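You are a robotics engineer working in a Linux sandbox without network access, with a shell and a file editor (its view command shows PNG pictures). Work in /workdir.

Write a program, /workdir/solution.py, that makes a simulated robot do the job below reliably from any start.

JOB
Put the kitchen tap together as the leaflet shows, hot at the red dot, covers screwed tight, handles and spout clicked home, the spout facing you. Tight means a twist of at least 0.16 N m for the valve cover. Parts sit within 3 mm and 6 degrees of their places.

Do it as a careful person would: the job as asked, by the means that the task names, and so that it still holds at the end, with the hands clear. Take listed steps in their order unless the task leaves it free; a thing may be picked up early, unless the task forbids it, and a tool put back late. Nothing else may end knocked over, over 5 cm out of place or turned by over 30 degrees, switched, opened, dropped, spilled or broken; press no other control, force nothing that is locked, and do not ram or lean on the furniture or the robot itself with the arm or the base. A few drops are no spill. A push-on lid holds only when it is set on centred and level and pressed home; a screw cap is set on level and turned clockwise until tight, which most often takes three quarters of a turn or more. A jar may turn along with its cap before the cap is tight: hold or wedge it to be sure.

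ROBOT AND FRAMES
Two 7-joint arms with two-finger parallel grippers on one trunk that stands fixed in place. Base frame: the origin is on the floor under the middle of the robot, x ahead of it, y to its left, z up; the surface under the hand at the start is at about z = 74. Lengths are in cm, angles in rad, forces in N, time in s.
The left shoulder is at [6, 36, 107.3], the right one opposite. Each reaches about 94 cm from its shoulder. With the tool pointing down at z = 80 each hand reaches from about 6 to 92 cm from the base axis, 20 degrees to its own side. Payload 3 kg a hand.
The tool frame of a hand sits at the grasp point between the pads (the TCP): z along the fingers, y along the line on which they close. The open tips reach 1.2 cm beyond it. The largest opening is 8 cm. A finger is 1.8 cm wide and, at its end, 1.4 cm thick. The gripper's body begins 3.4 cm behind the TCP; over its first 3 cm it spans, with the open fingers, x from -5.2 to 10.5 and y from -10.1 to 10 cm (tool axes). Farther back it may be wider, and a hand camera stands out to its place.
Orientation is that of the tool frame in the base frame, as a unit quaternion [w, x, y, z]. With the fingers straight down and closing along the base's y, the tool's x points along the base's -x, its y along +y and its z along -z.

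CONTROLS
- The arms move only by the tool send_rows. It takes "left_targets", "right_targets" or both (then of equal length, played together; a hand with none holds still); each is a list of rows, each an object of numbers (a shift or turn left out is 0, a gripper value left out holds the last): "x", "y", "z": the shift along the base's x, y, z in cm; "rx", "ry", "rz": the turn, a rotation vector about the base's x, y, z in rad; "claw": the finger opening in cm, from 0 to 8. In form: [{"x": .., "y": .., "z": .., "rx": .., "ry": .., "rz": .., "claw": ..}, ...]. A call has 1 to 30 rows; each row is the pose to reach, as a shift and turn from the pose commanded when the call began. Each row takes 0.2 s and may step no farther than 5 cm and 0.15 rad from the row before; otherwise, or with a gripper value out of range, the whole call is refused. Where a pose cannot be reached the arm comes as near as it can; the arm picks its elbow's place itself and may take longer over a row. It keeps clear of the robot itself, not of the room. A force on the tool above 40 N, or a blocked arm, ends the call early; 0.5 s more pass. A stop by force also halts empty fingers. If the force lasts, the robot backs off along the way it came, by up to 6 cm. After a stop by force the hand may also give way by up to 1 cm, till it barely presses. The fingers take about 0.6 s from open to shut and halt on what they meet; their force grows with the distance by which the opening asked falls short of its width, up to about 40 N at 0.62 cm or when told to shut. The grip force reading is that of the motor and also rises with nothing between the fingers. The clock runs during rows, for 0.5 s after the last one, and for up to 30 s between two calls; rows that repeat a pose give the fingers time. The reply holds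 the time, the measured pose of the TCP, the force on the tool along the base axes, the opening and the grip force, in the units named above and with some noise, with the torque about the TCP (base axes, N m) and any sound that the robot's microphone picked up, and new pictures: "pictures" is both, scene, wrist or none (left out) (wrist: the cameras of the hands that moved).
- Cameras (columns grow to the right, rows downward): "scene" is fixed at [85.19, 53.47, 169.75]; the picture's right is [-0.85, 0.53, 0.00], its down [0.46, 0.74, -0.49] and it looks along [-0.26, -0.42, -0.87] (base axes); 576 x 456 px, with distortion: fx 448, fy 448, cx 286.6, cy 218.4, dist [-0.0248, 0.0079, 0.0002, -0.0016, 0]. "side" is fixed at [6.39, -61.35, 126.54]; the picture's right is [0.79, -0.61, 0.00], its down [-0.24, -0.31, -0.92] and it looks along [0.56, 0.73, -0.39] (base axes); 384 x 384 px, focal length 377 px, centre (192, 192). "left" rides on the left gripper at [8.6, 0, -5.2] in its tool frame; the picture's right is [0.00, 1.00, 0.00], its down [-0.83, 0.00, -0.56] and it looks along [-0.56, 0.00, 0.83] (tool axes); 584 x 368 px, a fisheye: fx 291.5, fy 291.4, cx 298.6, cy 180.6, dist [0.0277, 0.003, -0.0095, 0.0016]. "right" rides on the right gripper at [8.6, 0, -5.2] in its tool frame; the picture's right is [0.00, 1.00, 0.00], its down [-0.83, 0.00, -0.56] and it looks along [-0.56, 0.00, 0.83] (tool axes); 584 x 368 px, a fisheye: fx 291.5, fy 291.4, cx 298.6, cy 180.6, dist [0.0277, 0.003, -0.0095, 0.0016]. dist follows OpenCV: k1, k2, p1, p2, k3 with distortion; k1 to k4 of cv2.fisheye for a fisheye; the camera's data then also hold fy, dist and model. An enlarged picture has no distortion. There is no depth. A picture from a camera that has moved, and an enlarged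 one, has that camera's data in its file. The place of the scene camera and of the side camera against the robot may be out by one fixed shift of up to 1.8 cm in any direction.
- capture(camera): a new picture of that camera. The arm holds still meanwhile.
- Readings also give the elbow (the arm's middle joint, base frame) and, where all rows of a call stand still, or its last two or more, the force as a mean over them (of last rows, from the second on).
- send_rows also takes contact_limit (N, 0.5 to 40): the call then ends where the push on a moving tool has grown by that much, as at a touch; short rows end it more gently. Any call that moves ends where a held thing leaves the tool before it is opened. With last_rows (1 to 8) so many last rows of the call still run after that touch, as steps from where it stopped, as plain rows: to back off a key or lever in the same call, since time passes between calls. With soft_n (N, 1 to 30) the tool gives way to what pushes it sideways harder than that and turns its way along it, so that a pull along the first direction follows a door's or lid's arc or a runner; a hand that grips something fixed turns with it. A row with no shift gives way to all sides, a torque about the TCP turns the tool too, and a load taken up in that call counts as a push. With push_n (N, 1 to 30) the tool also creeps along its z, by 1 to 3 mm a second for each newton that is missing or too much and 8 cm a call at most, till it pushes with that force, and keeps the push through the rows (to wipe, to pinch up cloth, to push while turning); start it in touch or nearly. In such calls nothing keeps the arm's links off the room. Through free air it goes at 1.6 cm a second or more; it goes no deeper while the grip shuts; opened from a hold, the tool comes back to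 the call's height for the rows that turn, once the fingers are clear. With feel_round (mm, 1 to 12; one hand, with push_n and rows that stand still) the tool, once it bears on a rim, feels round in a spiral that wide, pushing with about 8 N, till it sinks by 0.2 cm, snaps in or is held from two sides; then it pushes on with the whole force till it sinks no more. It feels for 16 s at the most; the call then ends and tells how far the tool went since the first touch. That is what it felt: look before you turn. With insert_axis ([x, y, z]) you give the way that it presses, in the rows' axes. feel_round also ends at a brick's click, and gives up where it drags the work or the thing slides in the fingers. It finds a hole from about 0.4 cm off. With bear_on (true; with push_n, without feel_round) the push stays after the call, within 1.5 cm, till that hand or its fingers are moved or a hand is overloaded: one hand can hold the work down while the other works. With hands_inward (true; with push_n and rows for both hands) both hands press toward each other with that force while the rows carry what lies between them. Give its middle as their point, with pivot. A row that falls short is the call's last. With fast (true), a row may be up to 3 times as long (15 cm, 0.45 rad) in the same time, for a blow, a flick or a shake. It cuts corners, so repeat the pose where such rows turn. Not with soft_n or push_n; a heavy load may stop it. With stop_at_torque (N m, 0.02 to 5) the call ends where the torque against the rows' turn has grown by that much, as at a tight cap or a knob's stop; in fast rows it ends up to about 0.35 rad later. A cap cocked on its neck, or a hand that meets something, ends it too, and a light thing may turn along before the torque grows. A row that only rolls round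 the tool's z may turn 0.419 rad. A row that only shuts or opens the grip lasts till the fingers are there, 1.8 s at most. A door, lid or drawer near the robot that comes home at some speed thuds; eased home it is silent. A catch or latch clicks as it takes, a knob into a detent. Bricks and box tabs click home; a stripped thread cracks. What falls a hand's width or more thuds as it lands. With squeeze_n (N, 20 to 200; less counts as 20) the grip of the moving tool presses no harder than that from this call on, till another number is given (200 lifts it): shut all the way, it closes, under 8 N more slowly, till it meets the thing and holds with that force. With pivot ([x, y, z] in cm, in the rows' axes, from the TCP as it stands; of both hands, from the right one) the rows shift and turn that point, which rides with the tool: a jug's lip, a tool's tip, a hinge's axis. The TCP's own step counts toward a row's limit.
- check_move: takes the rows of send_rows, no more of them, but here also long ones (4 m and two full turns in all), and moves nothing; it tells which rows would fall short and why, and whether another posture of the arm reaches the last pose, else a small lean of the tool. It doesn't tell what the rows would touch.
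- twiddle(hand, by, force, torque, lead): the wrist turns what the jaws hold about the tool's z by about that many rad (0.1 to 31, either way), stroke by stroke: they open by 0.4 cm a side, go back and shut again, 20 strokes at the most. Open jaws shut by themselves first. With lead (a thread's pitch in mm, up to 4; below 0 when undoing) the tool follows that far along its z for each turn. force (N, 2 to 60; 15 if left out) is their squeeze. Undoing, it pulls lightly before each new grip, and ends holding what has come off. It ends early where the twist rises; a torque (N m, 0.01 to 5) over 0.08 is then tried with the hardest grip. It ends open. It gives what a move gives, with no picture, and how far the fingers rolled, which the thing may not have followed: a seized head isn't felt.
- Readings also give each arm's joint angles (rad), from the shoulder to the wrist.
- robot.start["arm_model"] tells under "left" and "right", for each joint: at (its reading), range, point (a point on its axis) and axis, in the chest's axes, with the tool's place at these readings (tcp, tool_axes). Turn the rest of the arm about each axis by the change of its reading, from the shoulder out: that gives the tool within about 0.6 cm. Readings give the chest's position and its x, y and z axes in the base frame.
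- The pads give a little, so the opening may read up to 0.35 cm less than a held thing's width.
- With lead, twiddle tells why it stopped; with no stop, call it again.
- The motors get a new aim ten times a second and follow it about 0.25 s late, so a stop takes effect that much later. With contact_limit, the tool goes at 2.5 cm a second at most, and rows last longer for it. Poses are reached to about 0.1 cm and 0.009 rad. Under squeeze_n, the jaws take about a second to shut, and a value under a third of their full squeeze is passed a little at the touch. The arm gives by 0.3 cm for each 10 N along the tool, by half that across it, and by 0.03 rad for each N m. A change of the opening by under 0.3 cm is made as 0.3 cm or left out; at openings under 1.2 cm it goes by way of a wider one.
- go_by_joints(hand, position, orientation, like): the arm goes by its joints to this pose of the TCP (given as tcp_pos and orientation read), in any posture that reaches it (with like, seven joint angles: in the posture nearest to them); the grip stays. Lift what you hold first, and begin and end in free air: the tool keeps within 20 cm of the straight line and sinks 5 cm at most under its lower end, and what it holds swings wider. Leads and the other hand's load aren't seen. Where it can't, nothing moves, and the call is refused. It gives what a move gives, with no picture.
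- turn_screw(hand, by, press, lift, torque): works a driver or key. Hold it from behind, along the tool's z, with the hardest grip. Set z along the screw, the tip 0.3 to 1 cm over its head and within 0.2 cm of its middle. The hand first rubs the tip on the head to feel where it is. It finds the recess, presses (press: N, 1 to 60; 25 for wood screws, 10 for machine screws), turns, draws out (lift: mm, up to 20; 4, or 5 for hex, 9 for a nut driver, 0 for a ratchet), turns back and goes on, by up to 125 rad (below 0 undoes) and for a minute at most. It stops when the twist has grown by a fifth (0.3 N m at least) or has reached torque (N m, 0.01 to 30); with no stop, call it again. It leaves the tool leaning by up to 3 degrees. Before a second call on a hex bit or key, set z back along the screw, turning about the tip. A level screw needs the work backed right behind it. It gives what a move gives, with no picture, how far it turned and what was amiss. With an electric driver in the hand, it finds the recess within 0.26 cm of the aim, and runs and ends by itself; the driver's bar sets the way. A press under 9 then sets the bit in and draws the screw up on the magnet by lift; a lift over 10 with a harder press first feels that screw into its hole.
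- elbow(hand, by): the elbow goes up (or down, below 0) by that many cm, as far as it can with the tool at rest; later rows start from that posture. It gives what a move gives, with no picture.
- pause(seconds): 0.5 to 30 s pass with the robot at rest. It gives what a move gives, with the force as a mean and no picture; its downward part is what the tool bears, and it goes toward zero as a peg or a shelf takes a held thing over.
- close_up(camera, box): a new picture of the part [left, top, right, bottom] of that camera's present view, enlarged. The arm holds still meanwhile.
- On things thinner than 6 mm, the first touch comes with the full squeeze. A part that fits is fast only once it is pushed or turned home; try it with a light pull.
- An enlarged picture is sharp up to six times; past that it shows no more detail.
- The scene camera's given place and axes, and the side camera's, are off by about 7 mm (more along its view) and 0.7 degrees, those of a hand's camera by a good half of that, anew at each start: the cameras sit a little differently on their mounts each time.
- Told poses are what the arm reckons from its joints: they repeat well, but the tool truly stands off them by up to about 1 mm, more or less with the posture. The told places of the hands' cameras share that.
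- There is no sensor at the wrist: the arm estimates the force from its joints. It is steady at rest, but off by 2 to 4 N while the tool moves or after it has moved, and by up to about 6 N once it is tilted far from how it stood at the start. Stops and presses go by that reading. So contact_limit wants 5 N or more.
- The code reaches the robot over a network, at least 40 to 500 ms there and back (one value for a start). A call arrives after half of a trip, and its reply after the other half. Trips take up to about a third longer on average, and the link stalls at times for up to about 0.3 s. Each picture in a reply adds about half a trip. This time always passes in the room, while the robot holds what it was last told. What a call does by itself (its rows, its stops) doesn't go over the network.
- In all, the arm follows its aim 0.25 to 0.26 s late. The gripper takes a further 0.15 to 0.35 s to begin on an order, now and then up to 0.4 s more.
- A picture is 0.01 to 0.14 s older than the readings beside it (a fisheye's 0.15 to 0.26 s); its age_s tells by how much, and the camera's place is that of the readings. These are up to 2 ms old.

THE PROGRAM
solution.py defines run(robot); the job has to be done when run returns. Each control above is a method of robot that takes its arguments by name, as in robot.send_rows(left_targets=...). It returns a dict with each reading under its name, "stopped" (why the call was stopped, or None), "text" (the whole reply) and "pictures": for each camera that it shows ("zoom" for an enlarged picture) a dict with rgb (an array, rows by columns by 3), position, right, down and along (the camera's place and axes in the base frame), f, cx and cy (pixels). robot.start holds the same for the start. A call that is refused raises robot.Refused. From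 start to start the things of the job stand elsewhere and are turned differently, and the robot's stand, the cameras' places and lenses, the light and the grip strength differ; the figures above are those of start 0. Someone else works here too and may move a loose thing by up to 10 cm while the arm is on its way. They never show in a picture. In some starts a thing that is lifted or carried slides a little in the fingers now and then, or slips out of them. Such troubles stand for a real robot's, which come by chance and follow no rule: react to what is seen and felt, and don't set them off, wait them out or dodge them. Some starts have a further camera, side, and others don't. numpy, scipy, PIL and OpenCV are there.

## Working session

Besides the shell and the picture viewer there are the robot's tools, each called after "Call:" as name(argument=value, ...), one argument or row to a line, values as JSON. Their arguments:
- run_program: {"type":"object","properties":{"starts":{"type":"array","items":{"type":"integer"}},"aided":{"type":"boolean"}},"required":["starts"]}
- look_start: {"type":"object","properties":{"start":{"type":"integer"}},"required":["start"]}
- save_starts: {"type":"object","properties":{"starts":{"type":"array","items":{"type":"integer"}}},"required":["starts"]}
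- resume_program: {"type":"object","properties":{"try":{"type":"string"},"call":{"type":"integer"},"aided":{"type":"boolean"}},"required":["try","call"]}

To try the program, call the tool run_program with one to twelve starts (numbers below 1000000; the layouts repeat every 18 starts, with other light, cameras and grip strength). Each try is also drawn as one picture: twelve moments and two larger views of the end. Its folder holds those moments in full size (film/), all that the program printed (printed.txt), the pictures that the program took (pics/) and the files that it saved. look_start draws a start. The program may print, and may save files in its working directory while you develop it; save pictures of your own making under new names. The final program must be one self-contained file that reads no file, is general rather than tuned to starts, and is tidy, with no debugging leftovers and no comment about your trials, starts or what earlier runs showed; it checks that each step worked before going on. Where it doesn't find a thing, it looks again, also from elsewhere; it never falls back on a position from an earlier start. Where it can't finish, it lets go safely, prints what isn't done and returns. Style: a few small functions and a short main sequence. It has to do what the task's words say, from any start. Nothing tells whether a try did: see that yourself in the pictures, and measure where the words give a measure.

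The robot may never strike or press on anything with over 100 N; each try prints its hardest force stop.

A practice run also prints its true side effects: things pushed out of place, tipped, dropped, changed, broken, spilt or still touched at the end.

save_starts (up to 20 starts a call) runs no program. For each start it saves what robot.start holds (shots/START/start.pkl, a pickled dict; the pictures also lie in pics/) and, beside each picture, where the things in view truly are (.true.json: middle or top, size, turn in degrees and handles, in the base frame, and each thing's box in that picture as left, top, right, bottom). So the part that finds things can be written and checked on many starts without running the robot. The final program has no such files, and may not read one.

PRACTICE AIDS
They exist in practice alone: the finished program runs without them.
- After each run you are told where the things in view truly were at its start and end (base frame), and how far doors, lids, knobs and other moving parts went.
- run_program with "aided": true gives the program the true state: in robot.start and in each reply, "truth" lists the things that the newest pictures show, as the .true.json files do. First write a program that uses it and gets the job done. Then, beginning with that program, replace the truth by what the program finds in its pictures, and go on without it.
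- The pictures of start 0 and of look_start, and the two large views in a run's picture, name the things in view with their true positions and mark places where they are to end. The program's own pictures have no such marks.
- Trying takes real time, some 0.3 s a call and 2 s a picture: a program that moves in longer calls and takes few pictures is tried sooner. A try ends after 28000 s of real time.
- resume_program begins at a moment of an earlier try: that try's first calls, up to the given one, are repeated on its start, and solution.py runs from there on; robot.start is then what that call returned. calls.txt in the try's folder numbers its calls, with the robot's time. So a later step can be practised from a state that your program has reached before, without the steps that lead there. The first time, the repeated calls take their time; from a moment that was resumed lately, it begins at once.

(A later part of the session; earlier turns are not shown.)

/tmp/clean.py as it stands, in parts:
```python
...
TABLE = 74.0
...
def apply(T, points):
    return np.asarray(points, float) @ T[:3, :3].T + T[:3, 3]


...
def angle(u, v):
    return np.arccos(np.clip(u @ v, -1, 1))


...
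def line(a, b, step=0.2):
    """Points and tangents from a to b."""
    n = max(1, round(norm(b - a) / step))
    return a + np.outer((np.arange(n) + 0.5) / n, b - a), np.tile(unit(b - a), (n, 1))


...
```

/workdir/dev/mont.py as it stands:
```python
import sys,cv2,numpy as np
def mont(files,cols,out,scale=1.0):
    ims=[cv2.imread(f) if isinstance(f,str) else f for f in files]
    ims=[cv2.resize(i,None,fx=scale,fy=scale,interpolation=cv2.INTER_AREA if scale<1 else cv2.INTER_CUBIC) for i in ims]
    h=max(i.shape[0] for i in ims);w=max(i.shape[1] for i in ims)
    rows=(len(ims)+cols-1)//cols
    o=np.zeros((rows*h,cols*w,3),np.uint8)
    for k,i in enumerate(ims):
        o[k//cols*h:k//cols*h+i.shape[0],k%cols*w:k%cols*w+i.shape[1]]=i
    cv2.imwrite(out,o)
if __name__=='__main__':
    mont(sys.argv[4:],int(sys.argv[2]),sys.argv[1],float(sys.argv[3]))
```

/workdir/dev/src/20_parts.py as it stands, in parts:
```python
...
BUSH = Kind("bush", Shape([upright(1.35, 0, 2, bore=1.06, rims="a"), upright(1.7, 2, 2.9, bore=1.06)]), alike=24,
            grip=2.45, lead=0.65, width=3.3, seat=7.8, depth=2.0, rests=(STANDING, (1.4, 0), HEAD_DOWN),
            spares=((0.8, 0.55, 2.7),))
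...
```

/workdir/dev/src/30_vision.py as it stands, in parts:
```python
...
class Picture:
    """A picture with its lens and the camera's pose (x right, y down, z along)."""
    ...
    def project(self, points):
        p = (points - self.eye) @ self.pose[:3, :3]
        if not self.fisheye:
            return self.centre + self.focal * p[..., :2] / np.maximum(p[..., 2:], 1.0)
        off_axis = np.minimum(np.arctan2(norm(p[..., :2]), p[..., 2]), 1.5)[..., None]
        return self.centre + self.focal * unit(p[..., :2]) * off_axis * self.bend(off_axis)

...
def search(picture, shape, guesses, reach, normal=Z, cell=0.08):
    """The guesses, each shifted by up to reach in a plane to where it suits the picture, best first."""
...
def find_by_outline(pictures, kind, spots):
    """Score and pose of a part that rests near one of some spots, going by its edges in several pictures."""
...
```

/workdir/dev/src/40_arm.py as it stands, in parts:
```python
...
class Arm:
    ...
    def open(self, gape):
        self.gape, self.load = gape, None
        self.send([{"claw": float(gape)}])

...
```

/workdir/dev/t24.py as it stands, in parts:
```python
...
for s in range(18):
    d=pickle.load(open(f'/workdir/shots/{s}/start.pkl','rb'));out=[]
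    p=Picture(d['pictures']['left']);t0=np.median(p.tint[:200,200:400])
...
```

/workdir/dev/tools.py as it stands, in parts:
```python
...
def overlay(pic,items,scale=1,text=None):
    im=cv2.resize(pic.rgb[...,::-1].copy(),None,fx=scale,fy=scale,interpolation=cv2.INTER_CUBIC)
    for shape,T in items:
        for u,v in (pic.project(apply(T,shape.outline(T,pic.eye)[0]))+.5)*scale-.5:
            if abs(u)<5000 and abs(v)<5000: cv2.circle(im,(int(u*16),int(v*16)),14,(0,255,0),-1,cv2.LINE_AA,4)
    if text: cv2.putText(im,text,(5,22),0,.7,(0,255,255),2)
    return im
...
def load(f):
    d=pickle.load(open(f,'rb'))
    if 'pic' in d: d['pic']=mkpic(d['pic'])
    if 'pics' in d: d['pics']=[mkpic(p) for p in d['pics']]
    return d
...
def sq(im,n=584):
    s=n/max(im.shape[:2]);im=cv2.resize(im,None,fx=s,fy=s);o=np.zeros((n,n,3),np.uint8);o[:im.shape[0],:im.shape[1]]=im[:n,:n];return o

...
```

```bash
cd /workdir/runs/054_start99; awk '/^PLAN.*bush/{p=1} p' log.txt | head -50 | cut -c1-190; ls *.pkl | tail -30 | tr '\n' ' '
```

```text
PLAN #244 bush  [68.4 21.6 74.   0. ] ('left', 3.3, array([68.3, 21.7, 77.1, -0.1, -0.1, -0.9]), array([74.5, -5.9, 84.9, -0.1, -0.1, -0.8]), 0) cpu 1.5
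   fit 121 check_place bush 1.21 [68.35 21.68 74.    0.   13.74]
   fit 122 check_place bush 1.2 [68.35 21.68 74.    0.   11.44]
   fit 123 check_place bush 1.22 [68.35 21.68 74.    0.   16.01]
   fit 124 check_place bush 1.22 [68.37 21.69 74.    0.   16.03]
   fit 125 check_place bush 1.22 [68.37 21.69 74.    0.    2.3 ]
   fit 126 check_place bush 1.22 [68.37 21.69 74.    0.    9.17]
   fit 127 check_load bush 0.95 [74.07 -5.58 90.85  0.4  16.47]
   fit 128 check_load bush 0.95 [74.06 -5.58 90.86  0.4  15.31]
   load True 3.31 [ 0.01 -0.03 -0.1 ] [ 0.    0.   -0.02] true-fit None
   fit 129 socket_shift SOCKET 1.18 [74.52 -5.95 74.    0.    0.21]
  shift [0.01 0.02 0.  ]
  push 8 left 2.07 off [ 0.04 -0.06] F [2.2, 1.0, 0.6] True
  # 260 send_ro 659.8 the left tool went since the first touch: [0.4, -0.37, -0.64] STOP it sank and bears again, or is held from two sides; the comm
   fit 130 inspect FLANGE 0.39 [74.51 -6.01 83.7   0.   19.13]
   fit 131 inspect FLANGE 0.39 [74.51 -6.01 83.69  0.   18.71]
   fit 132 inspect FLANGE 0.32 [74.52 -6.   83.65  0.   17.99]
   fit 133 inspect FLANGE 0.39 [74.5  -6.01 83.7   0.   19.15]
   fit 134 inspect FLANGE 0.22 [74.5  -5.97 84.01  0.   15.1 ]
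   fit 135 inspect FLANGE 0.23 [74.5  -5.91 83.47  0.   15.25]
   fit 136 inspect FLANGE 0.23 [74.5  -5.91 83.47  0.   15.17]
   fit 137 inspect FLANGE 0.23 [74.52 -6.02 84.1   0.   15.19]
   fit 138 inspect FLANGE 0.22 [74.52 -6.   84.09  0.   15.19]
   fit 139 inspect FLANGE 0.22 [74.5  -5.92 83.47  0.   15.41]
   fit 140 inspect FLANGE 0.2 [74.52 -5.99 83.38  0.   14.88]
   fit 141 inspect FLANGE 0.2 [74.51 -5.99 83.39  0.   14.33]
   fit 142 inspect FLANGE 0.08 [74.51 -5.96 84.2   0.   15.22]
   fit 143 inspect FLANGE 0.1 [74.53 -5.97 84.12  0.   15.27]
   fit 144 inspect FLANGE 0.16 [74.49 -5.99 83.53  0.   14.96]
  seen bush False None
Trying again: the bush is not in its place.
SURVEY 1
   recognise 145 0.18 valve  [ 94.68  24.75  74.93  85.37 -93.34] cpu 1.7
  loose [('spout', '', 82.5, -37.9)]
   fit 147 find_by_outline bush 0.27 [73.06 15.27 76.02 80.29  0.31]
   fit 148 find_by_outline bush 0.24 [81.6  15.36 76.32 80.33  0.19]
   fit 149 find_by_outline bush 0.26 [80.74 15.31 76.09 80.36  0.12]
   fit 150 find_by_outline bush 0.27 [ 73.04  15.26  75.92  79.36 -92.12]
   fit 151 find_by_outline bush 0.19 [75.58 12.34 76.08 79.29  0.14]
   fit 152 find_by_outline bush 0.28 [  81.58   14.93   76.55   88.85 -179.73]
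   fit 153 find_by_outline bush 0.14 [ 83.3   15.48  77.32  81.73 -86.  ]
   fit 154 find_by_outline bush 0.28 [  73.66   14.9    76.59   88.9  -179.78]
LEDGE 155 bush 0.28 [  81.58   14.93   76.55   88.85 -179.73] cpu 1.9
   fit 156 find_by_outline bush 0.32 [ 72.23 -15.59  78.77  79.84 -89.9 ]
   fit 157 find_by_outline bush 0.3 [ 72.19 -10.72  78.62  79.85 -90.07]
   fit 158 find_by_outline bush 0.23 [67.85 -5.39 79.98 78.15 89.57]
   fit 159 find_by_outline bush 0.24 [ 76.71 -15.82  79.18  81.96   0.73]
   fit 160 find_by_outline bush 0.25 [ 72.52 -15.81  79.35  82.05   0.06]
   fit 161 find_by_outline bush 0.29 [ 72.22   2.66  78.99  79.32 -90.48]
   fit 162 find_by_outline bush 0.29 [ 72.21   2.65  78.94  79.34 -90.16]
193_fit.pkl 194_ledge.pkl 195_fit.pkl 196_fit.pkl 197_fit.pkl 198_fit.pkl 199_fit.pkl 200_fit.pkl 201_fit.pkl 202_fit.pkl 203_ledge.pkl 204_state.pkl 205_fit.pkl 206_fit.pkl 207_fit.pkl 208_fit.pkl 209_fit.pkl 210_fit.pkl 211_fit.pkl 212_fit.pkl 213_ledge.pkl 214_fit.pkl 215_fit.pkl 216_fit.pkl 217_fit.pkl 218_fit.pkl 219_fit.pkl 220_fit.pkl 221_fit.pkl 222_ledge.pkl 
```

```bash
cd /workdir/dev; cat v.py; python3 v.py '054_start99' 2 1 129 130 135 140
```

```text
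from tools import *
import os
run=glob.glob(f'/workdir/runs/{sys.argv[1]}')[0];cols=int(sys.argv[2]);scale=float(sys.argv[3]);ims=[]
for n in sys.argv[4:]:
    for f in sorted(glob.glob(f'{run}/{int(n):03d}_*.pkl' if n.isdigit() else f'{run}/*_{n}.pkl')):
        d=load(f)
        for p in d.get('pics') or [d['pic']]:
            ims.append(sq(overlay(p,[(SH[d['kind']],d['pose'])] if d.get('kind') else [],text=f"{os.path.basename(f)[:-4]} {d.get('kind')} {d.get('score',0):.2f}")))
mont(ims,cols,'/workdir/dev/a.png',scale)
```

View /workdir/dev/a.png

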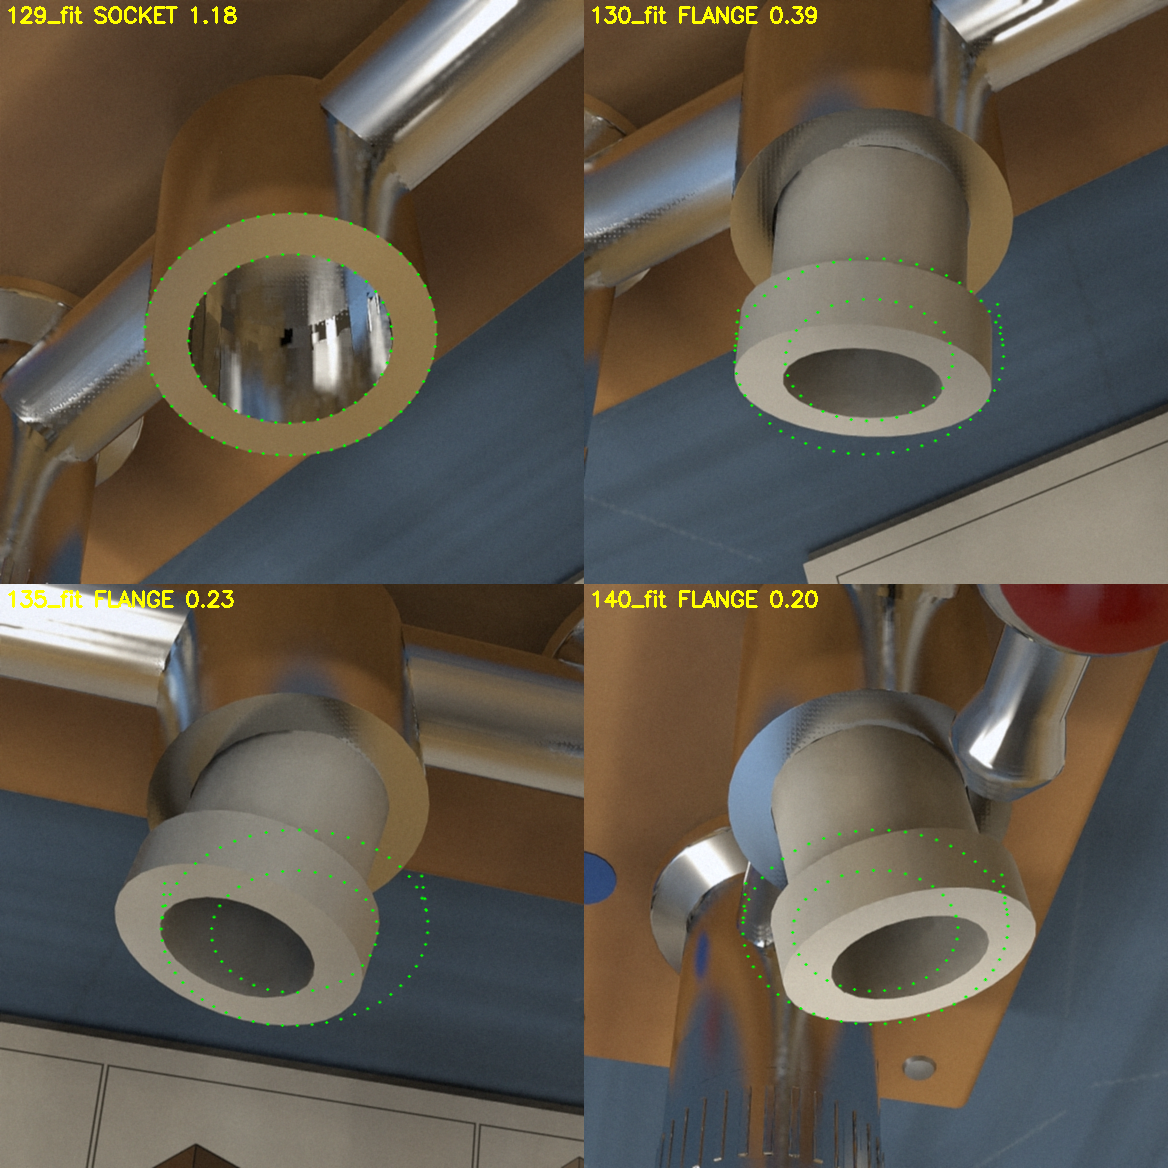

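```bash
cd /workdir/runs; python3 - <<'E'
import glob,re,numpy as np
for k in ('valve','cover','handle','bush','spout'):
    out=[]
    for f in sorted(glob.glob('0[3-5]*/log.txt')):
        cur=None;left=None
        for l in open(f):
            if l.startswith('PLAN'): cur=l.split()[2]
            if l.startswith('  push 8'): left=l.split()[3]
            m=re.search(r'first touch: \[(.*?)\]',l)
            if m and cur==k:
                v=[float(x) for x in m.group(1).split(',')];out.append(f"{left}:{np.hypot(v[0],v[1]):.2f}/{-v[2]:.1f}")
    print(k,len(out),' '.join(out))
E
```

```text
valve 0 
cover 0 
handle 4 1.63:0.28/1.6 1.61:0.04/0.1 1.68:0.17/1.6 1.58:0.08/0.2
bush 34 1.72:0.13/0.6 1.73:0.13/0.3 1.66:0.14/0.6 1.65:0.18/0.6 1.63:0.11/0.5 1.67:0.06/0.7 2.0:0.16/0.6 1.68:0.08/0.8 2.03:0.18/0.8 1.64:0.11/0.8 1.68:0.13/0.6 1.71:0.25/0.8 1.69:0.16/0.5 1.7:0.18/0.8 1.71:0.16/0.5 1.65:0.16/0.6 1.75:0.17/0.8 1.67:0.20/1.6 2.05:0.14/0.8 1.97:0.04/0.7 1.67:0.11/0.6 1.96:0.24/0.5 1.76:0.14/0.7 2.06:0.14/0.7 1.64:0.21/0.6 2.05:0.11/0.8 1.7:0.09/0.6 2.03:0.15/0.5 1.97:0.01/1.6 1.98:0.08/0.6 1.66:0.21/0.3 1.63:0.10/0.8 2.03:0.21/0.6 2.07:0.54/0.6
spout 0 
```

```bash
cd /workdir/dev; cat > t35.py <<'E'
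from tools import *
import time
R='/workdir/runs/054_start99/'
pics=[load(R+f'{n}_fit.pkl')['pics'][0] for n in (130,135,140)]
for z in (83.8,83.5):
    t=time.time();s,T=find_by_outline(pics,BUSH,np.array([[74.52,-5.95,z]]))
    print(s,T[:3,3],np.degrees(angle(T[:3,2],Z)),apply(T,BUSH.shape.middle),time.time()-t)
mont([sq(overlay(p,[(BUSH.shape,T)])) for p in pics],3,'/workdir/dev/a.png',.7)
E
python3 t35.py
```

```text
0.3665156762289537 [74.496 -5.911 83.644] 15.292117402448483 [74.788 -6.14  85.046] 1.2951114177703857
0.9481731082417418 [74.401 -5.827 83.435] 20.582103812152564 [74.782 -6.148 84.797] 0.8538641929626465
```

```bash
cd /workdir/runs/054_start90; awk '/^PLAN.*bush/{p=1} p' log.txt | grep -v " fit " | head -30 | cut -c1-190; ls film | head -20; ls pics | grep -v json | tail -5
```

```text
PLAN #304 bush  [57.3 22.6 74.   0. ] ('left', 3.3, array([57.2, 22.6, 77.1,  0. , -0.2,  0.1]), array([42. ,  0.1, 77.1, -0.2, -0. , -1.6]), 0) cpu 1.8
  # 314 send_ro 738.3 heard: thud STOP the held thing left the tool; the commanded pose is now the 
Trying again: the bush slipped out of the fingers.
SURVEY 1
  loose [('spout', '', 70.0, -16.4)]
LEDGE 172 bush 0.44 [ 63.03  35.37  76.79  83.1  -89.79] cpu 2.7
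LEDGE 181 bush 0.33 [65.84  9.86 79.3  70.53 92.38] cpu 5.7
SURVEY 2
  loose [('spout', '', 70.0, -16.4)]
LEDGE 191 bush 0.42 [ 63.02  34.64  76.71  83.12 -89.68] cpu 2.0
LEDGE 200 bush 0.34 [65.7   9.93 79.51 72.78 91.28] cpu 5.9
SURVEY 3
  loose [('spout', '', 70.0, -16.4)]
LEDGE 210 bush 0.44 [ 62.97  34.75  76.14  83.16 -90.16] cpu 1.9
LEDGE 219 bush 0.3 [65.8   9.93 79.38 70.52 91.49] cpu 5.4
SURVEY 4
  loose [('spout', '', 70.0, -16.4)]
LEDGE 229 bush 0.44 [ 62.96  35.98  76.4   83.04 -89.71] cpu 1.8
LEDGE 238 bush 0.32 [65.75  9.86 79.49 71.09 94.62] cpu 5.6
Stopped: the bush is nowhere to be seen. Not done: middle bush, middle spout.
cpu 100
00_0s.png
01_26s.png
02_69s.png
03_101s.png
04_131s.png
05_168s.png
06_238s.png
07_376s.png
08_527s.png
09_651s.png
10_896s.png
11_995s.png
482_zoom.png
484_zoom.png
486_zoom.png
488_zoom.png
490_zoom.png
```

View /workdir/runs/054_start90/film.png

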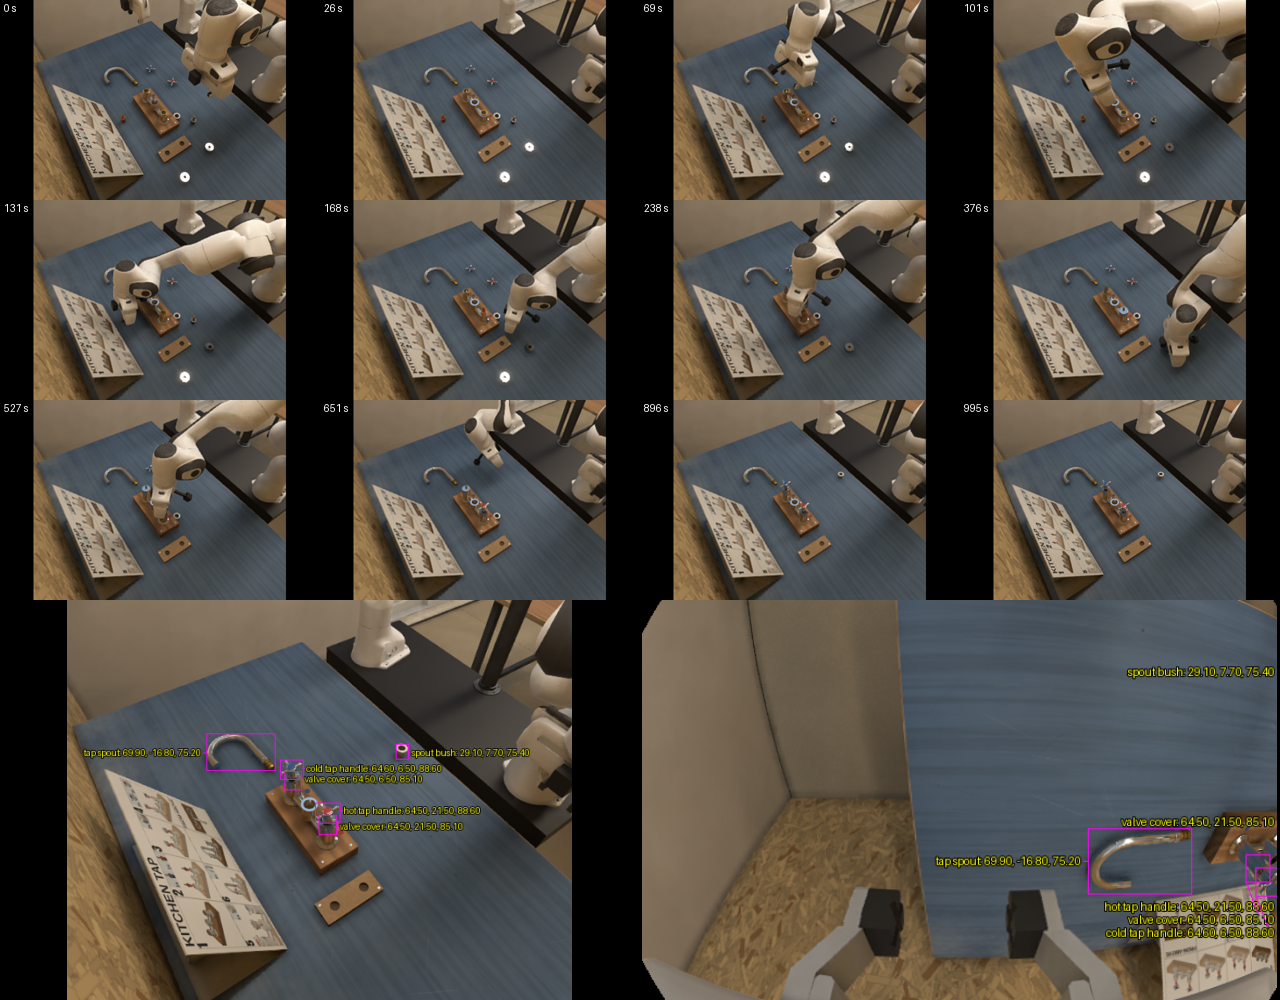

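```bash
cd /workdir/dev; ls ../shots | tr '\n' ' '; cat > t36.py <<'E'
from tools import *
ims=[]
for s in range(18):
    d=pickle.load(open(f'/workdir/shots/{s}/start.pkl','rb'))['pictures']['scene']
    p=Picture(d)
    xs,ys=np.arange(10,125,.5),np.arange(95,-95,-.5)
    g=np.stack(np.broadcast_arrays(xs[::-1,None],ys[None,:],TABLE),-1)
    im=cv2.remap(p.rgb,p.project(g).astype(np.float32),None,cv2.INTER_LINEAR)[...,::-1].copy()
    for x in (20,28,100): cv2.line(im,(0,int((124.5-x)*2)),(380,int((124.5-x)*2)),(0,255,0),1)
    for y in (66,-62): cv2.line(im,(int((95-y)*2),0),(int((95-y)*2),230),(0,255,0),1)
    cv2.putText(im,str(s),(5,20),0,.7,(0,255,255),2);ims.append(im)
mont(ims,4,'/workdir/dev/a.png',1)
E
python3 t36.py
```

```text
0 1 10 11 12 13 14 15 16 17 2 3 4 5 6 7 8 9 
```

View /workdir/dev/a.png

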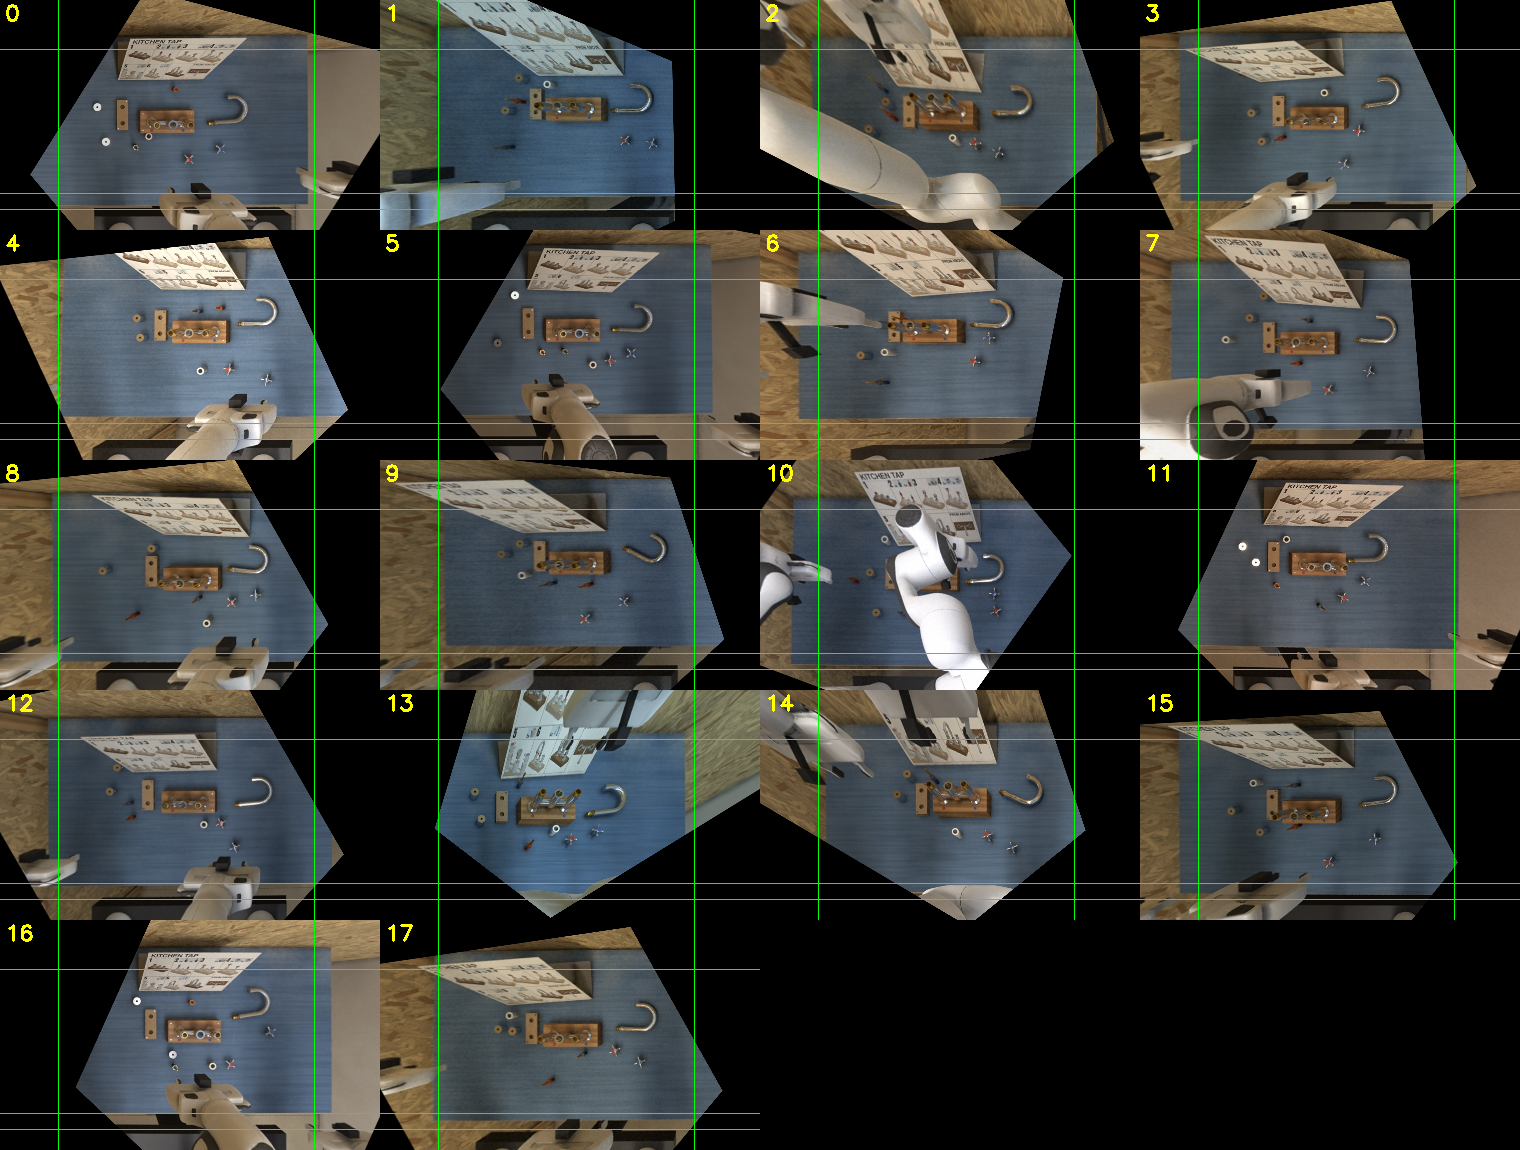

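```bash
cd /workdir/runs; ls -d *_start55 *_start73 *_start37 *_start19 *_start1; grep -h "^PLAN.*bush" *_start55/log.txt *_start73/log.txt 054_start91/log.txt | cut -c1-200; grep "NUDGE\|Trying\|Stopped" 054_start91/log.txt | cut -c1-150 | head -20; ls 054_start91/*noplan*; cat ../dev/t32.py
```

```text
014_start1
015_start1
021_start19
023_start37
031_start55
036_start55
037_start55
047_start73
PLAN #367 bush  [81.6  7.4 74.   0. ] ('left', 3.3, array([81.5,  7.5, 77.1, -0.1, -0.1, -0.9]), array([48. ,  0.1, 77.1, -0.2, -0. , -1.3]), 0) cpu 1.3
PLAN #387 bush  [48.1 -0.1 74.   0. ] ('right', 3.3, array([48.1, -0.1, 77.1,  0. , -0. ,  1.5]), array([69.5, -6. , 84.9,  0. , -0. ,  0.8]), 0) cpu 2.9
PLAN #222 bush  [81.6  7.4 74.   0. ] None cpu 3.3
PLAN #238 bush  [81.6  3.4 74.   0. ] None cpu 3.2
PLAN #253 bush  [81.6  3.4 74.   0. ] None cpu 3.2
PLAN #268 bush  [81.6  3.5 74.   0. ] None cpu 3.5
PLAN #283 bush  [81.6  3.5 74.   0. ] None cpu 3.3
PLAN #298 bush  [84.6  5.4 74.   0. ] None cpu 3.2
PLAN #317 bush  [80.6  5.5 74.   0. ] None cpu 3.5
PLAN #332 bush  [80.5  5.5 74.   0. ] None cpu 3.5
PLAN #347 bush  [80.5  5.6 74.   0. ] None cpu 3.4
PLAN #362 bush  [80.5  5.6 74.   0. ] None cpu 3.5
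PLAN #377 bush  [80.5  5.6 74.   0. ] None cpu 3.5
PLAN #392 bush  [80.5  1.6 74.   0. ] None cpu 3.4
PLAN #411 bush  [80.5  5.7 74.   0. ] None cpu 5.2
PLAN #426 bush  [80.5  5.7 74.   0. ] None cpu 3.3
PLAN #441 bush  [80.4  5.8 74.   0. ] None cpu 3.4
PLAN #456 bush  [80.5  5.8 74.   0. ] None cpu 3.4
PLAN #471 bush  [80.5  5.9 74.   0. ] None cpu 3.4
PLAN #486 bush  [80.5  5.8 74.   0. ] None cpu 3.4
PLAN #505 bush  [80.4  5.8 74.   0. ] None cpu 3.5
PLAN #520 bush  [80.5  6.  74.   0. ] None cpu 3.5
PLAN #535 bush  [80.5  6.  74.   0. ] None cpu 4.0
PLAN #550 bush  [80.5  6.  74.   0. ] None cpu 3.5
PLAN #565 bush  [80.5  6.  74.   0. ] None cpu 3.4
PLAN #580 bush  [80.4  6.1 74.   0. ] None cpu 3.4
PLAN #599 bush  [80.5  2.1 74.   0. ] None cpu 3.8
PLAN #614 bush  [80.5  6.2 74.   0. ] None cpu 3.7
PLAN #629 bush  [80.5  6.3 74.   0. ] None cpu 3.5
PLAN #644 bush  [80.5  6.3 74.   0. ] None cpu 3.8
PLAN #659 bush  [80.4  6.4 74.   0. ] None cpu 3.6
PLAN #674 bush  [80.3  2.4 74.   0. ] None cpu 3.6
PLAN #693 bush  [80.4  2.5 74.   0. ] None cpu 4.3
PLAN #708 bush  [80.4  2.5 74.   0. ] None cpu 3.8
PLAN #723 bush  [82.4  6.1 74.   0. ] None cpu 5.8
PLAN #738 bush  [80.5  2.7 74.   0. ] None cpu 3.7
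PLAN #753 bush  [80.5  2.8 74.   0. ] None cpu 4.3
PLAN #768 bush  [80.5  2.9 74.   0. ] None cpu 3.8
PLAN #787 bush  [82.5  6.4 74.   0. ] None cpu 5.5
PLAN #802 bush  [80.5  3.  74.   0. ] None cpu 4.4
PLAN #817 bush  [80.6  3.1 74.   0. ] None cpu 4.7
PLAN #832 bush  [80.6  3.1 74.   0. ] None cpu 4.1
PLAN #847 bush  [82.6  6.7 74.   0. ] None cpu 3.9
PLAN #862 bush  [80.7  3.4 74.   0. ] None cpu 4.3
PLAN #881 bush  [80.7  3.4 74.   0. ] None cpu 4.0
PLAN #896 bush  [80.6  3.5 74.   0. ] None cpu 6.8
PLAN #911 bush  [80.6  3.6 74.   0. ] None cpu 4.3
PLAN #926 bush  [80.7  3.7 74.   0. ] None cpu 5.8
PLAN #941 bush  [80.6  3.8 74.   0. ] None cpu 4.0
PLAN #956 bush  [80.7  3.9 74.   0. ] None cpu 4.1
NUDGE ('left', array([81.7,  7.7, 77. , -0.4, -0.1,  0. , -0.3]), np.float64(3.8))
NUDGE ('left', array([81.7,  3.7, 77. , -0.4, -0.1,  0. , -0.3]), np.float64(3.8))
NUDGE ('left', array([81. ,  4. , 77. , -0.4, -0.1,  0. , -0.3]), np.float64(3.8))
NUDGE ('left', array([82.3,  3.5, 77. , -0.4, -0.1,  0. , -0.3]), np.float64(3.8))
NUDGE ('left', array([80.4,  4.3, 77. , -0.4, -0.1,  0. , -0.3]), np.float64(3.7))
NUDGE ('left', array([84.6,  5.7, 77. , -0.4, -0.2,  0. , -0. ]), np.float64(3.8))
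Trying again: no way is found to bring the bush to its place.
NUDGE ('left', array([80.7,  5.8, 77. , -0.4, -0.1,  0. , -0.3]), np.float64(3.8))
NUDGE ('left', array([80.3,  5.7, 77. , -0.4, -0.1,  0. , -2.3]), np.float64(3.8))
NUDGE ('left', array([80.5,  5.8, 76.9, -0.4, -0. ,  0. ,  0. ]), np.float64(3.8))
NUDGE ('left', array([79.8,  5.3, 77. , -0.4, -0.1,  0. , -2.3]), np.float64(3.8))
NUDGE ('left', array([81.3,  5.6, 77. , -0.4, -0.1,  0. , -0.3]), np.float64(3.8))
NUDGE ('left', array([80.6,  1.9, 77. , -0.4, -0.1,  0. , -0.3]), np.float64(3.8))
Trying again: no way is found to bring the bush to its place.
NUDGE ('left', array([79.8,  6. , 77. , -0.4, -0.2,  0. , -0. ]), np.float64(3.8))
NUDGE ('left', array([80.3,  5.9, 77. , -0.4, -0.1,  0. , -2.3]), np.float64(3.8))
NUDGE ('left', array([80.5,  6.1, 77. , -0.4, -0.1,  0. , -0.3]), np.float64(3.8))
NUDGE ('left', array([81.3,  5.9, 77. , -0.4, -0.1,  0. , -0.3]), np.float64(3.8))
NUDGE ('left', array([79.8,  5.5, 77. , -0.4, -0.1,  0. , -2.3]), np.float64(3.8))
NUDGE ('left', array([80.2,  6. , 77. , -0.3, -0.2,  0. , -2.1]), np.float64(3.8))
054_start91/112_noplan.pkl
054_start91/120_noplan.pkl
054_start91/128_noplan.pkl
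054_start91/136_noplan.pkl
054_start91/144_noplan.pkl
054_start91/152_noplan.pkl
054_start91/160_noplan.pkl
054_start91/168_noplan.pkl
054_start91/176_noplan.pkl
054_start91/184_noplan.pkl
054_start91/192_noplan.pkl
054_start91/200_noplan.pkl
054_start91/208_noplan.pkl
054_start91/216_noplan.pkl
054_start91/224_noplan.pkl
054_start91/232_noplan.pkl
054_start91/240_noplan.pkl
054_start91/248_noplan.pkl
054_start91/256_noplan.pkl
054_start91/264_noplan.pkl
054_start91/272_noplan.pkl
054_start91/280_noplan.pkl
054_start91/288_noplan.pkl
054_start91/296_noplan.pkl
054_start91/304_noplan.pkl
054_start91/312_noplan.pkl
054_start91/320_noplan.pkl
054_start91/328_noplan.pkl
054_start91/336_noplan.pkl
054_start91/344_noplan.pkl
054_start91/352_noplan.pkl
054_start91/360_noplan.pkl
054_start91/368_noplan.pkl
054_start91/376_noplan.pkl
054_start91/384_noplan.pkl
054_start91/392_noplan.pkl
054_start91/400_noplan.pkl
054_start91/408_noplan.pkl
054_start91/416_noplan.pkl
054_start91/424_noplan.pkl
054_start91/432_noplan.pkl
054_start91/440_noplan.pkl
054_start91/448_noplan.pkl
054_start91/456_noplan.pkl
054_start91/464_noplan.pkl
054_start91/472_noplan.pkl
054_start91/480_noplan.pkl
054_start91/488_noplan.pkl
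from tools import *
d=load('/workdir/runs/047_start65/092_noplan.pkl');b=bench_of(d)
part=[p for p in b.loose if np.allclose(p.pose,d['part'][1])][0]
print(b.tap[:3,3],bearing(b.tap[:3,0]),b.fixed[LEAFLET][:3,3],b.post_y,part.pose[:3,3],[(p.kind.name,p.middle.round(1)) for p in b.loose], b.fixed[RACK][:3,3])
cloud=b.obstacles(without=part);out=[]
for arm in b.arms:
  for T,w in grips(part,True):
    if arm.reaches(T) and arm.reaches(raised(T,4.5)):
        out.append((arm.clearance(T,cloud,w+GAPE),arm.side,arm.coordinates(T).round(2),np.round(arm.slack(T),1),w,[round(arm.clearance(P,cloud,w+GAPE),2) for P in (raised(T, 3), T @ pose(-3.5 * Z), hover(T))],arm.reaches(hover(T))))
out.sort(key=lambda o:-o[0])
for o in out[:10]: print(o)
```

```bash
cd /workdir/dev; sed -i 's#047_start65/092_noplan#054_start91/112_noplan#' t32.py; python3 t32.py | cut -c1-220; cat t33.py
```

```text
[69.532 -6.02  74.   ] 0.003739628370856406 [86.6 -6.2 74. ] {'hot': np.float64(7.5), 'cold': np.float64(-7.5), 'middle': 0.0} [81.625  7.363 74.   ] [('bush', array([81.6,  7.4, 75.4])), ('spout', array([ 75.7, -31.9,  
(np.float64(0.21741477600294967), 'left', array([81.59,  7.41, 77.1 , -0.07, -0.06,  0.  , -0.87]), array([0.7, 2.6]), 3.3, [np.float64(0.5), np.float64(0.5), np.float64(0.52)], np.True_)
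(np.float64(0.1910336006753166), 'left', array([81.55,  7.45, 77.09, -0.13, -0.11,  0.  , -0.87]), array([2.1, 2.6]), 3.3, [np.float64(0.5), np.float64(0.5), np.float64(0.51)], np.True_)
(np.float64(0.1419984011887916), 'left', array([81.52,  7.49, 77.08, -0.2 , -0.17,  0.  , -0.87]), array([3.3, 2.6]), 3.3, [np.float64(0.5), np.float64(0.5), np.float64(0.53)], np.True_)
(np.float64(0.13347861573524256), 'left', array([81.41,  7.61, 77.01, -0.4 , -0.34,  0.  , -0.87]), array([6.1, 2.7]), 3.3, [np.float64(0.51), np.float64(0.88), np.float64(0.88)], np.True_)
(np.float64(0.12119419670533826), 'left', array([81.45,  7.57, 77.04, -0.33, -0.28,  0.  , -0.87]), array([5.3, 2.7]), 3.3, [np.float64(0.5), np.float64(0.69), np.float64(0.84)], np.True_)
(np.float64(0.09169966935597351), 'left', array([81.48,  7.53, 77.06, -0.27, -0.23,  0.  , -0.87]), array([4.4, 2.6]), 3.3, [np.float64(0.5), np.float64(0.5), np.float64(0.57)], np.True_)
(np.float64(0.05460625257568097), 'left', array([81.58,  7.4 , 77.1 , -0.05, -0.07,  0.  , -0.6 ]), array([0.9, 2.3]), 3.3, [np.float64(0.09), np.float64(0.0), np.float64(0.97)], np.True_)
(np.float64(0.054606252575678305), 'left', array([81.58,  7.4 , 77.1 , -0.05, -0.07,  0.  , -3.75]), array([0.9, 0.2]), 3.3, [np.float64(0.09), np.float64(0.0), np.float64(0.97)], np.True_)
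(np.float64(0.0), 'left', array([81.66,  7.73, 76.98, -0.61,  0.05,  0.  , -1.65]), array([0.8, 2.2]), 3.3, [np.float64(0.0), np.float64(0.0), np.float64(0.46)], np.True_)
(np.float64(0.0), 'left', array([81.65,  7.69, 77.01, -0.52,  0.04,  0.  , -1.65]), array([0.8, 2.2]), 3.3, [np.float64(0.0), np.float64(0.0), np.float64(1.1)], np.True_)
from tools import *
import time
rng=np.random.default_rng(int(sys.argv[1]));N=int(sys.argv[2])
files=sorted(glob.glob('/workdir/runs/047_*/*_plan.pkl')+glob.glob('/workdir/runs/031_*/*_plan.pkl'))
n=0;res={};bad=[]
while n<N:
    f=files[rng.integers(len(files))];d=load(f)
    if not d['args']: continue
    b=bench_of(d);part=[p for p in b.loose if np.allclose(p.pose,d['part'][1])][0]
    if part.tilt>.1 and part.kind is not SPOUT: continue
    a=rng.uniform(0,6.283);r=rng.uniform(4,10)
    part.pose=pose((r*np.cos(a),r*np.sin(a),0))@part.pose
    cloud=b.obstacles(without=part);cloud=cloud[cloud[:,2]<TABLE+7]
    if norm(cloud[:,None,:2]-part.cloud[::3,:2]).min()<2.0 or abs(apply(inv(b.tap),part.middle)[:2]/(5.5,13)).max()<1: continue
    if LEAFLET in b.fixed:
        l=apply(inv(b.fixed[LEAFLET]),part.middle)
        if l[0]>-2 and abs(l[1])<22: continue
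    n+=1
    if part.middle[0]<70 and norm(cloud[:,:2]-part.middle[:2]).min()>13 and part.middle[0]>42 and part.kind is not SPOUT: how='easy'
    else: how='carry' if plan_carry(b,part,d['args'][0]) else 'nudge' if plan_nudge(b,part) else 'clear' if plan_clearing(b,part) else 'none'
    res[how]=res.get(how,0)+1
    if how not in('carry','easy'):
        print(how,f[14:],part.kind.name,part.middle.round(1),apply(inv(b.tap),part.middle).round(1),flush=True);bad.append((how,f,part.pose))
print(res);pickle.dump(bad,open(f'bad{sys.argv[1]}.pkl','wb'))
```

```bash
cd /workdir/runs; for f in $(grep -l "^NUDGE" */log.txt | grep -v 054_start91); do echo "== $f"; grep -B1 -h "^NUDGE" $f | grep -v "^--" | cut -c1-120 | head -6; done | head -70; cd ../dev; python3 t33.py 5 150 | tail -20
```

```text
== 021_start25/log.txt
PLAN #144 cover  [92.6 31.3 74.   0. ] None cpu 5.1
NUDGE ('left', array([91.2, 31.7, 75.7, -0.1, -0.4,  0. , -3.4]), np.float64(3.8))
== 023_start28/log.txt
PLAN #269 bush  [91.8 34.9 74.   0. ] None cpu 3.2
NUDGE None
PLAN #278 bush  [91.8 34.9 74.   0. ] None cpu 3.4
NUDGE None
PLAN #285 bush  [91.7 35.  74.   0. ] None cpu 3.4
NUDGE None
== 025_start34/log.txt
PLAN #7 handle cold [ 68.8 -39.4  74.8  48.1] None cpu 2.4
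NUDGE ('right', array([ 67.6, -39.1,  75.6,   0.1,  -0.1,   0. ,   0.8]), np.float64(3.8))
== 037_start60/log.txt
PLAN #92 valve hot [78.8 29.2 74.9 85.4] None cpu 6.0
NUDGE ('left', array([75.9, 29.2, 75.6, -0. ,  0. ,  0. , -1.6]), np.float64(6.2))
PLAN #108 valve hot [81.5 29.2 74.9 85.4] None cpu 5.9
NUDGE ('left', array([78.8, 30.3, 75.6, -0. ,  0. ,  0. , -1.6]), np.float64(6.1))
PLAN #313 cover  [71.5  7.8 77.8  0. ] None cpu 6.1
NUDGE ('left', array([70.1,  7.9, 79.6,  0. , -0.4,  0. ,  0. ]), np.float64(3.8))
== 037_start62/log.txt
PLAN #356 handle hot [66.2 24.  74.9 61. ] None cpu 2.3
NUDGE ('left', array([67.4, 25.1, 75.6, -0. ,  0. ,  0. , -1.6]), np.float64(4.8))
== 047_start65/log.txt
PLAN #233 bush  [84.5 16.9 74.   0. ] None cpu 3.4
NUDGE None
PLAN #240 bush  [84.5 16.9 74.   0. ] None cpu 3.7
NUDGE None
PLAN #247 bush  [84.6 16.9 74.   0. ] None cpu 4.2
NUDGE None
== 047_start73/log.txt
PLAN #91 valve hot [70.2  7.9 74.9 85.4] None cpu 4.2
NUDGE ('left', array([68.3,  9.7, 75.6, -0. ,  0. ,  0. , -1.6]), np.float64(4.7))
PLAN #106 valve hot [69.9  7.7 74.9 85.4] None cpu 4.8
NUDGE ('left', array([68. ,  9.9, 75.6, -0. ,  0. ,  0. , -1.6]), np.float64(3.6))
PLAN #121 valve hot [69.7  7.6 74.9 85.4] None cpu 5.6
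NUDGE ('left', array([67.8,  9.9, 75.6, -0. ,  0. ,  0. , -1.6]), np.float64(3.6))
== 047_start76/log.txt
PLAN #107 valve cold [84.7 -4.2 74.   0. ] None cpu 5.4
NUDGE None
== 048_start65/log.txt
PLAN #6 bush  [84.5 16.9 74.   0. ] None cpu 2.9
NUDGE ('left', array([84.6, 17.2, 77. , -0.4, -0.1,  0. , -0.3]), np.float64(3.8))
PLAN #21 bush  [84.6 17.  74.   0. ] None cpu 2.9
NUDGE ('left', array([83.9, 17.3, 76.9, -0.4,  0. ,  0. , -3.1]), np.float64(3.8))
PLAN #38 bush  [84.6 17.2 74.   0. ] None cpu 2.8
NUDGE ('left', array([84.7, 17.5, 77. , -0.4, -0.1,  0. , -0.3]), np.float64(3.8))
== 054_start97/log.txt
PLAN #149 cover  [92.6 31.3 74.   0. ] None cpu 3.5
NUDGE ('left', array([91.2, 31.7, 75.8, -0.1, -0.4,  0. , -3.4]), np.float64(3.8))
none 031_start61/051_plan.pkl cover [97.7 31.4 75.3] [28.3 22.4  1.3]
nudge 031_start64/088_plan.pkl bush [90.5 30.2 75.4] [26.2 21.1  1.5]
{'carry': 122, 'easy': 26, 'none': 1, 'nudge': 1}
```

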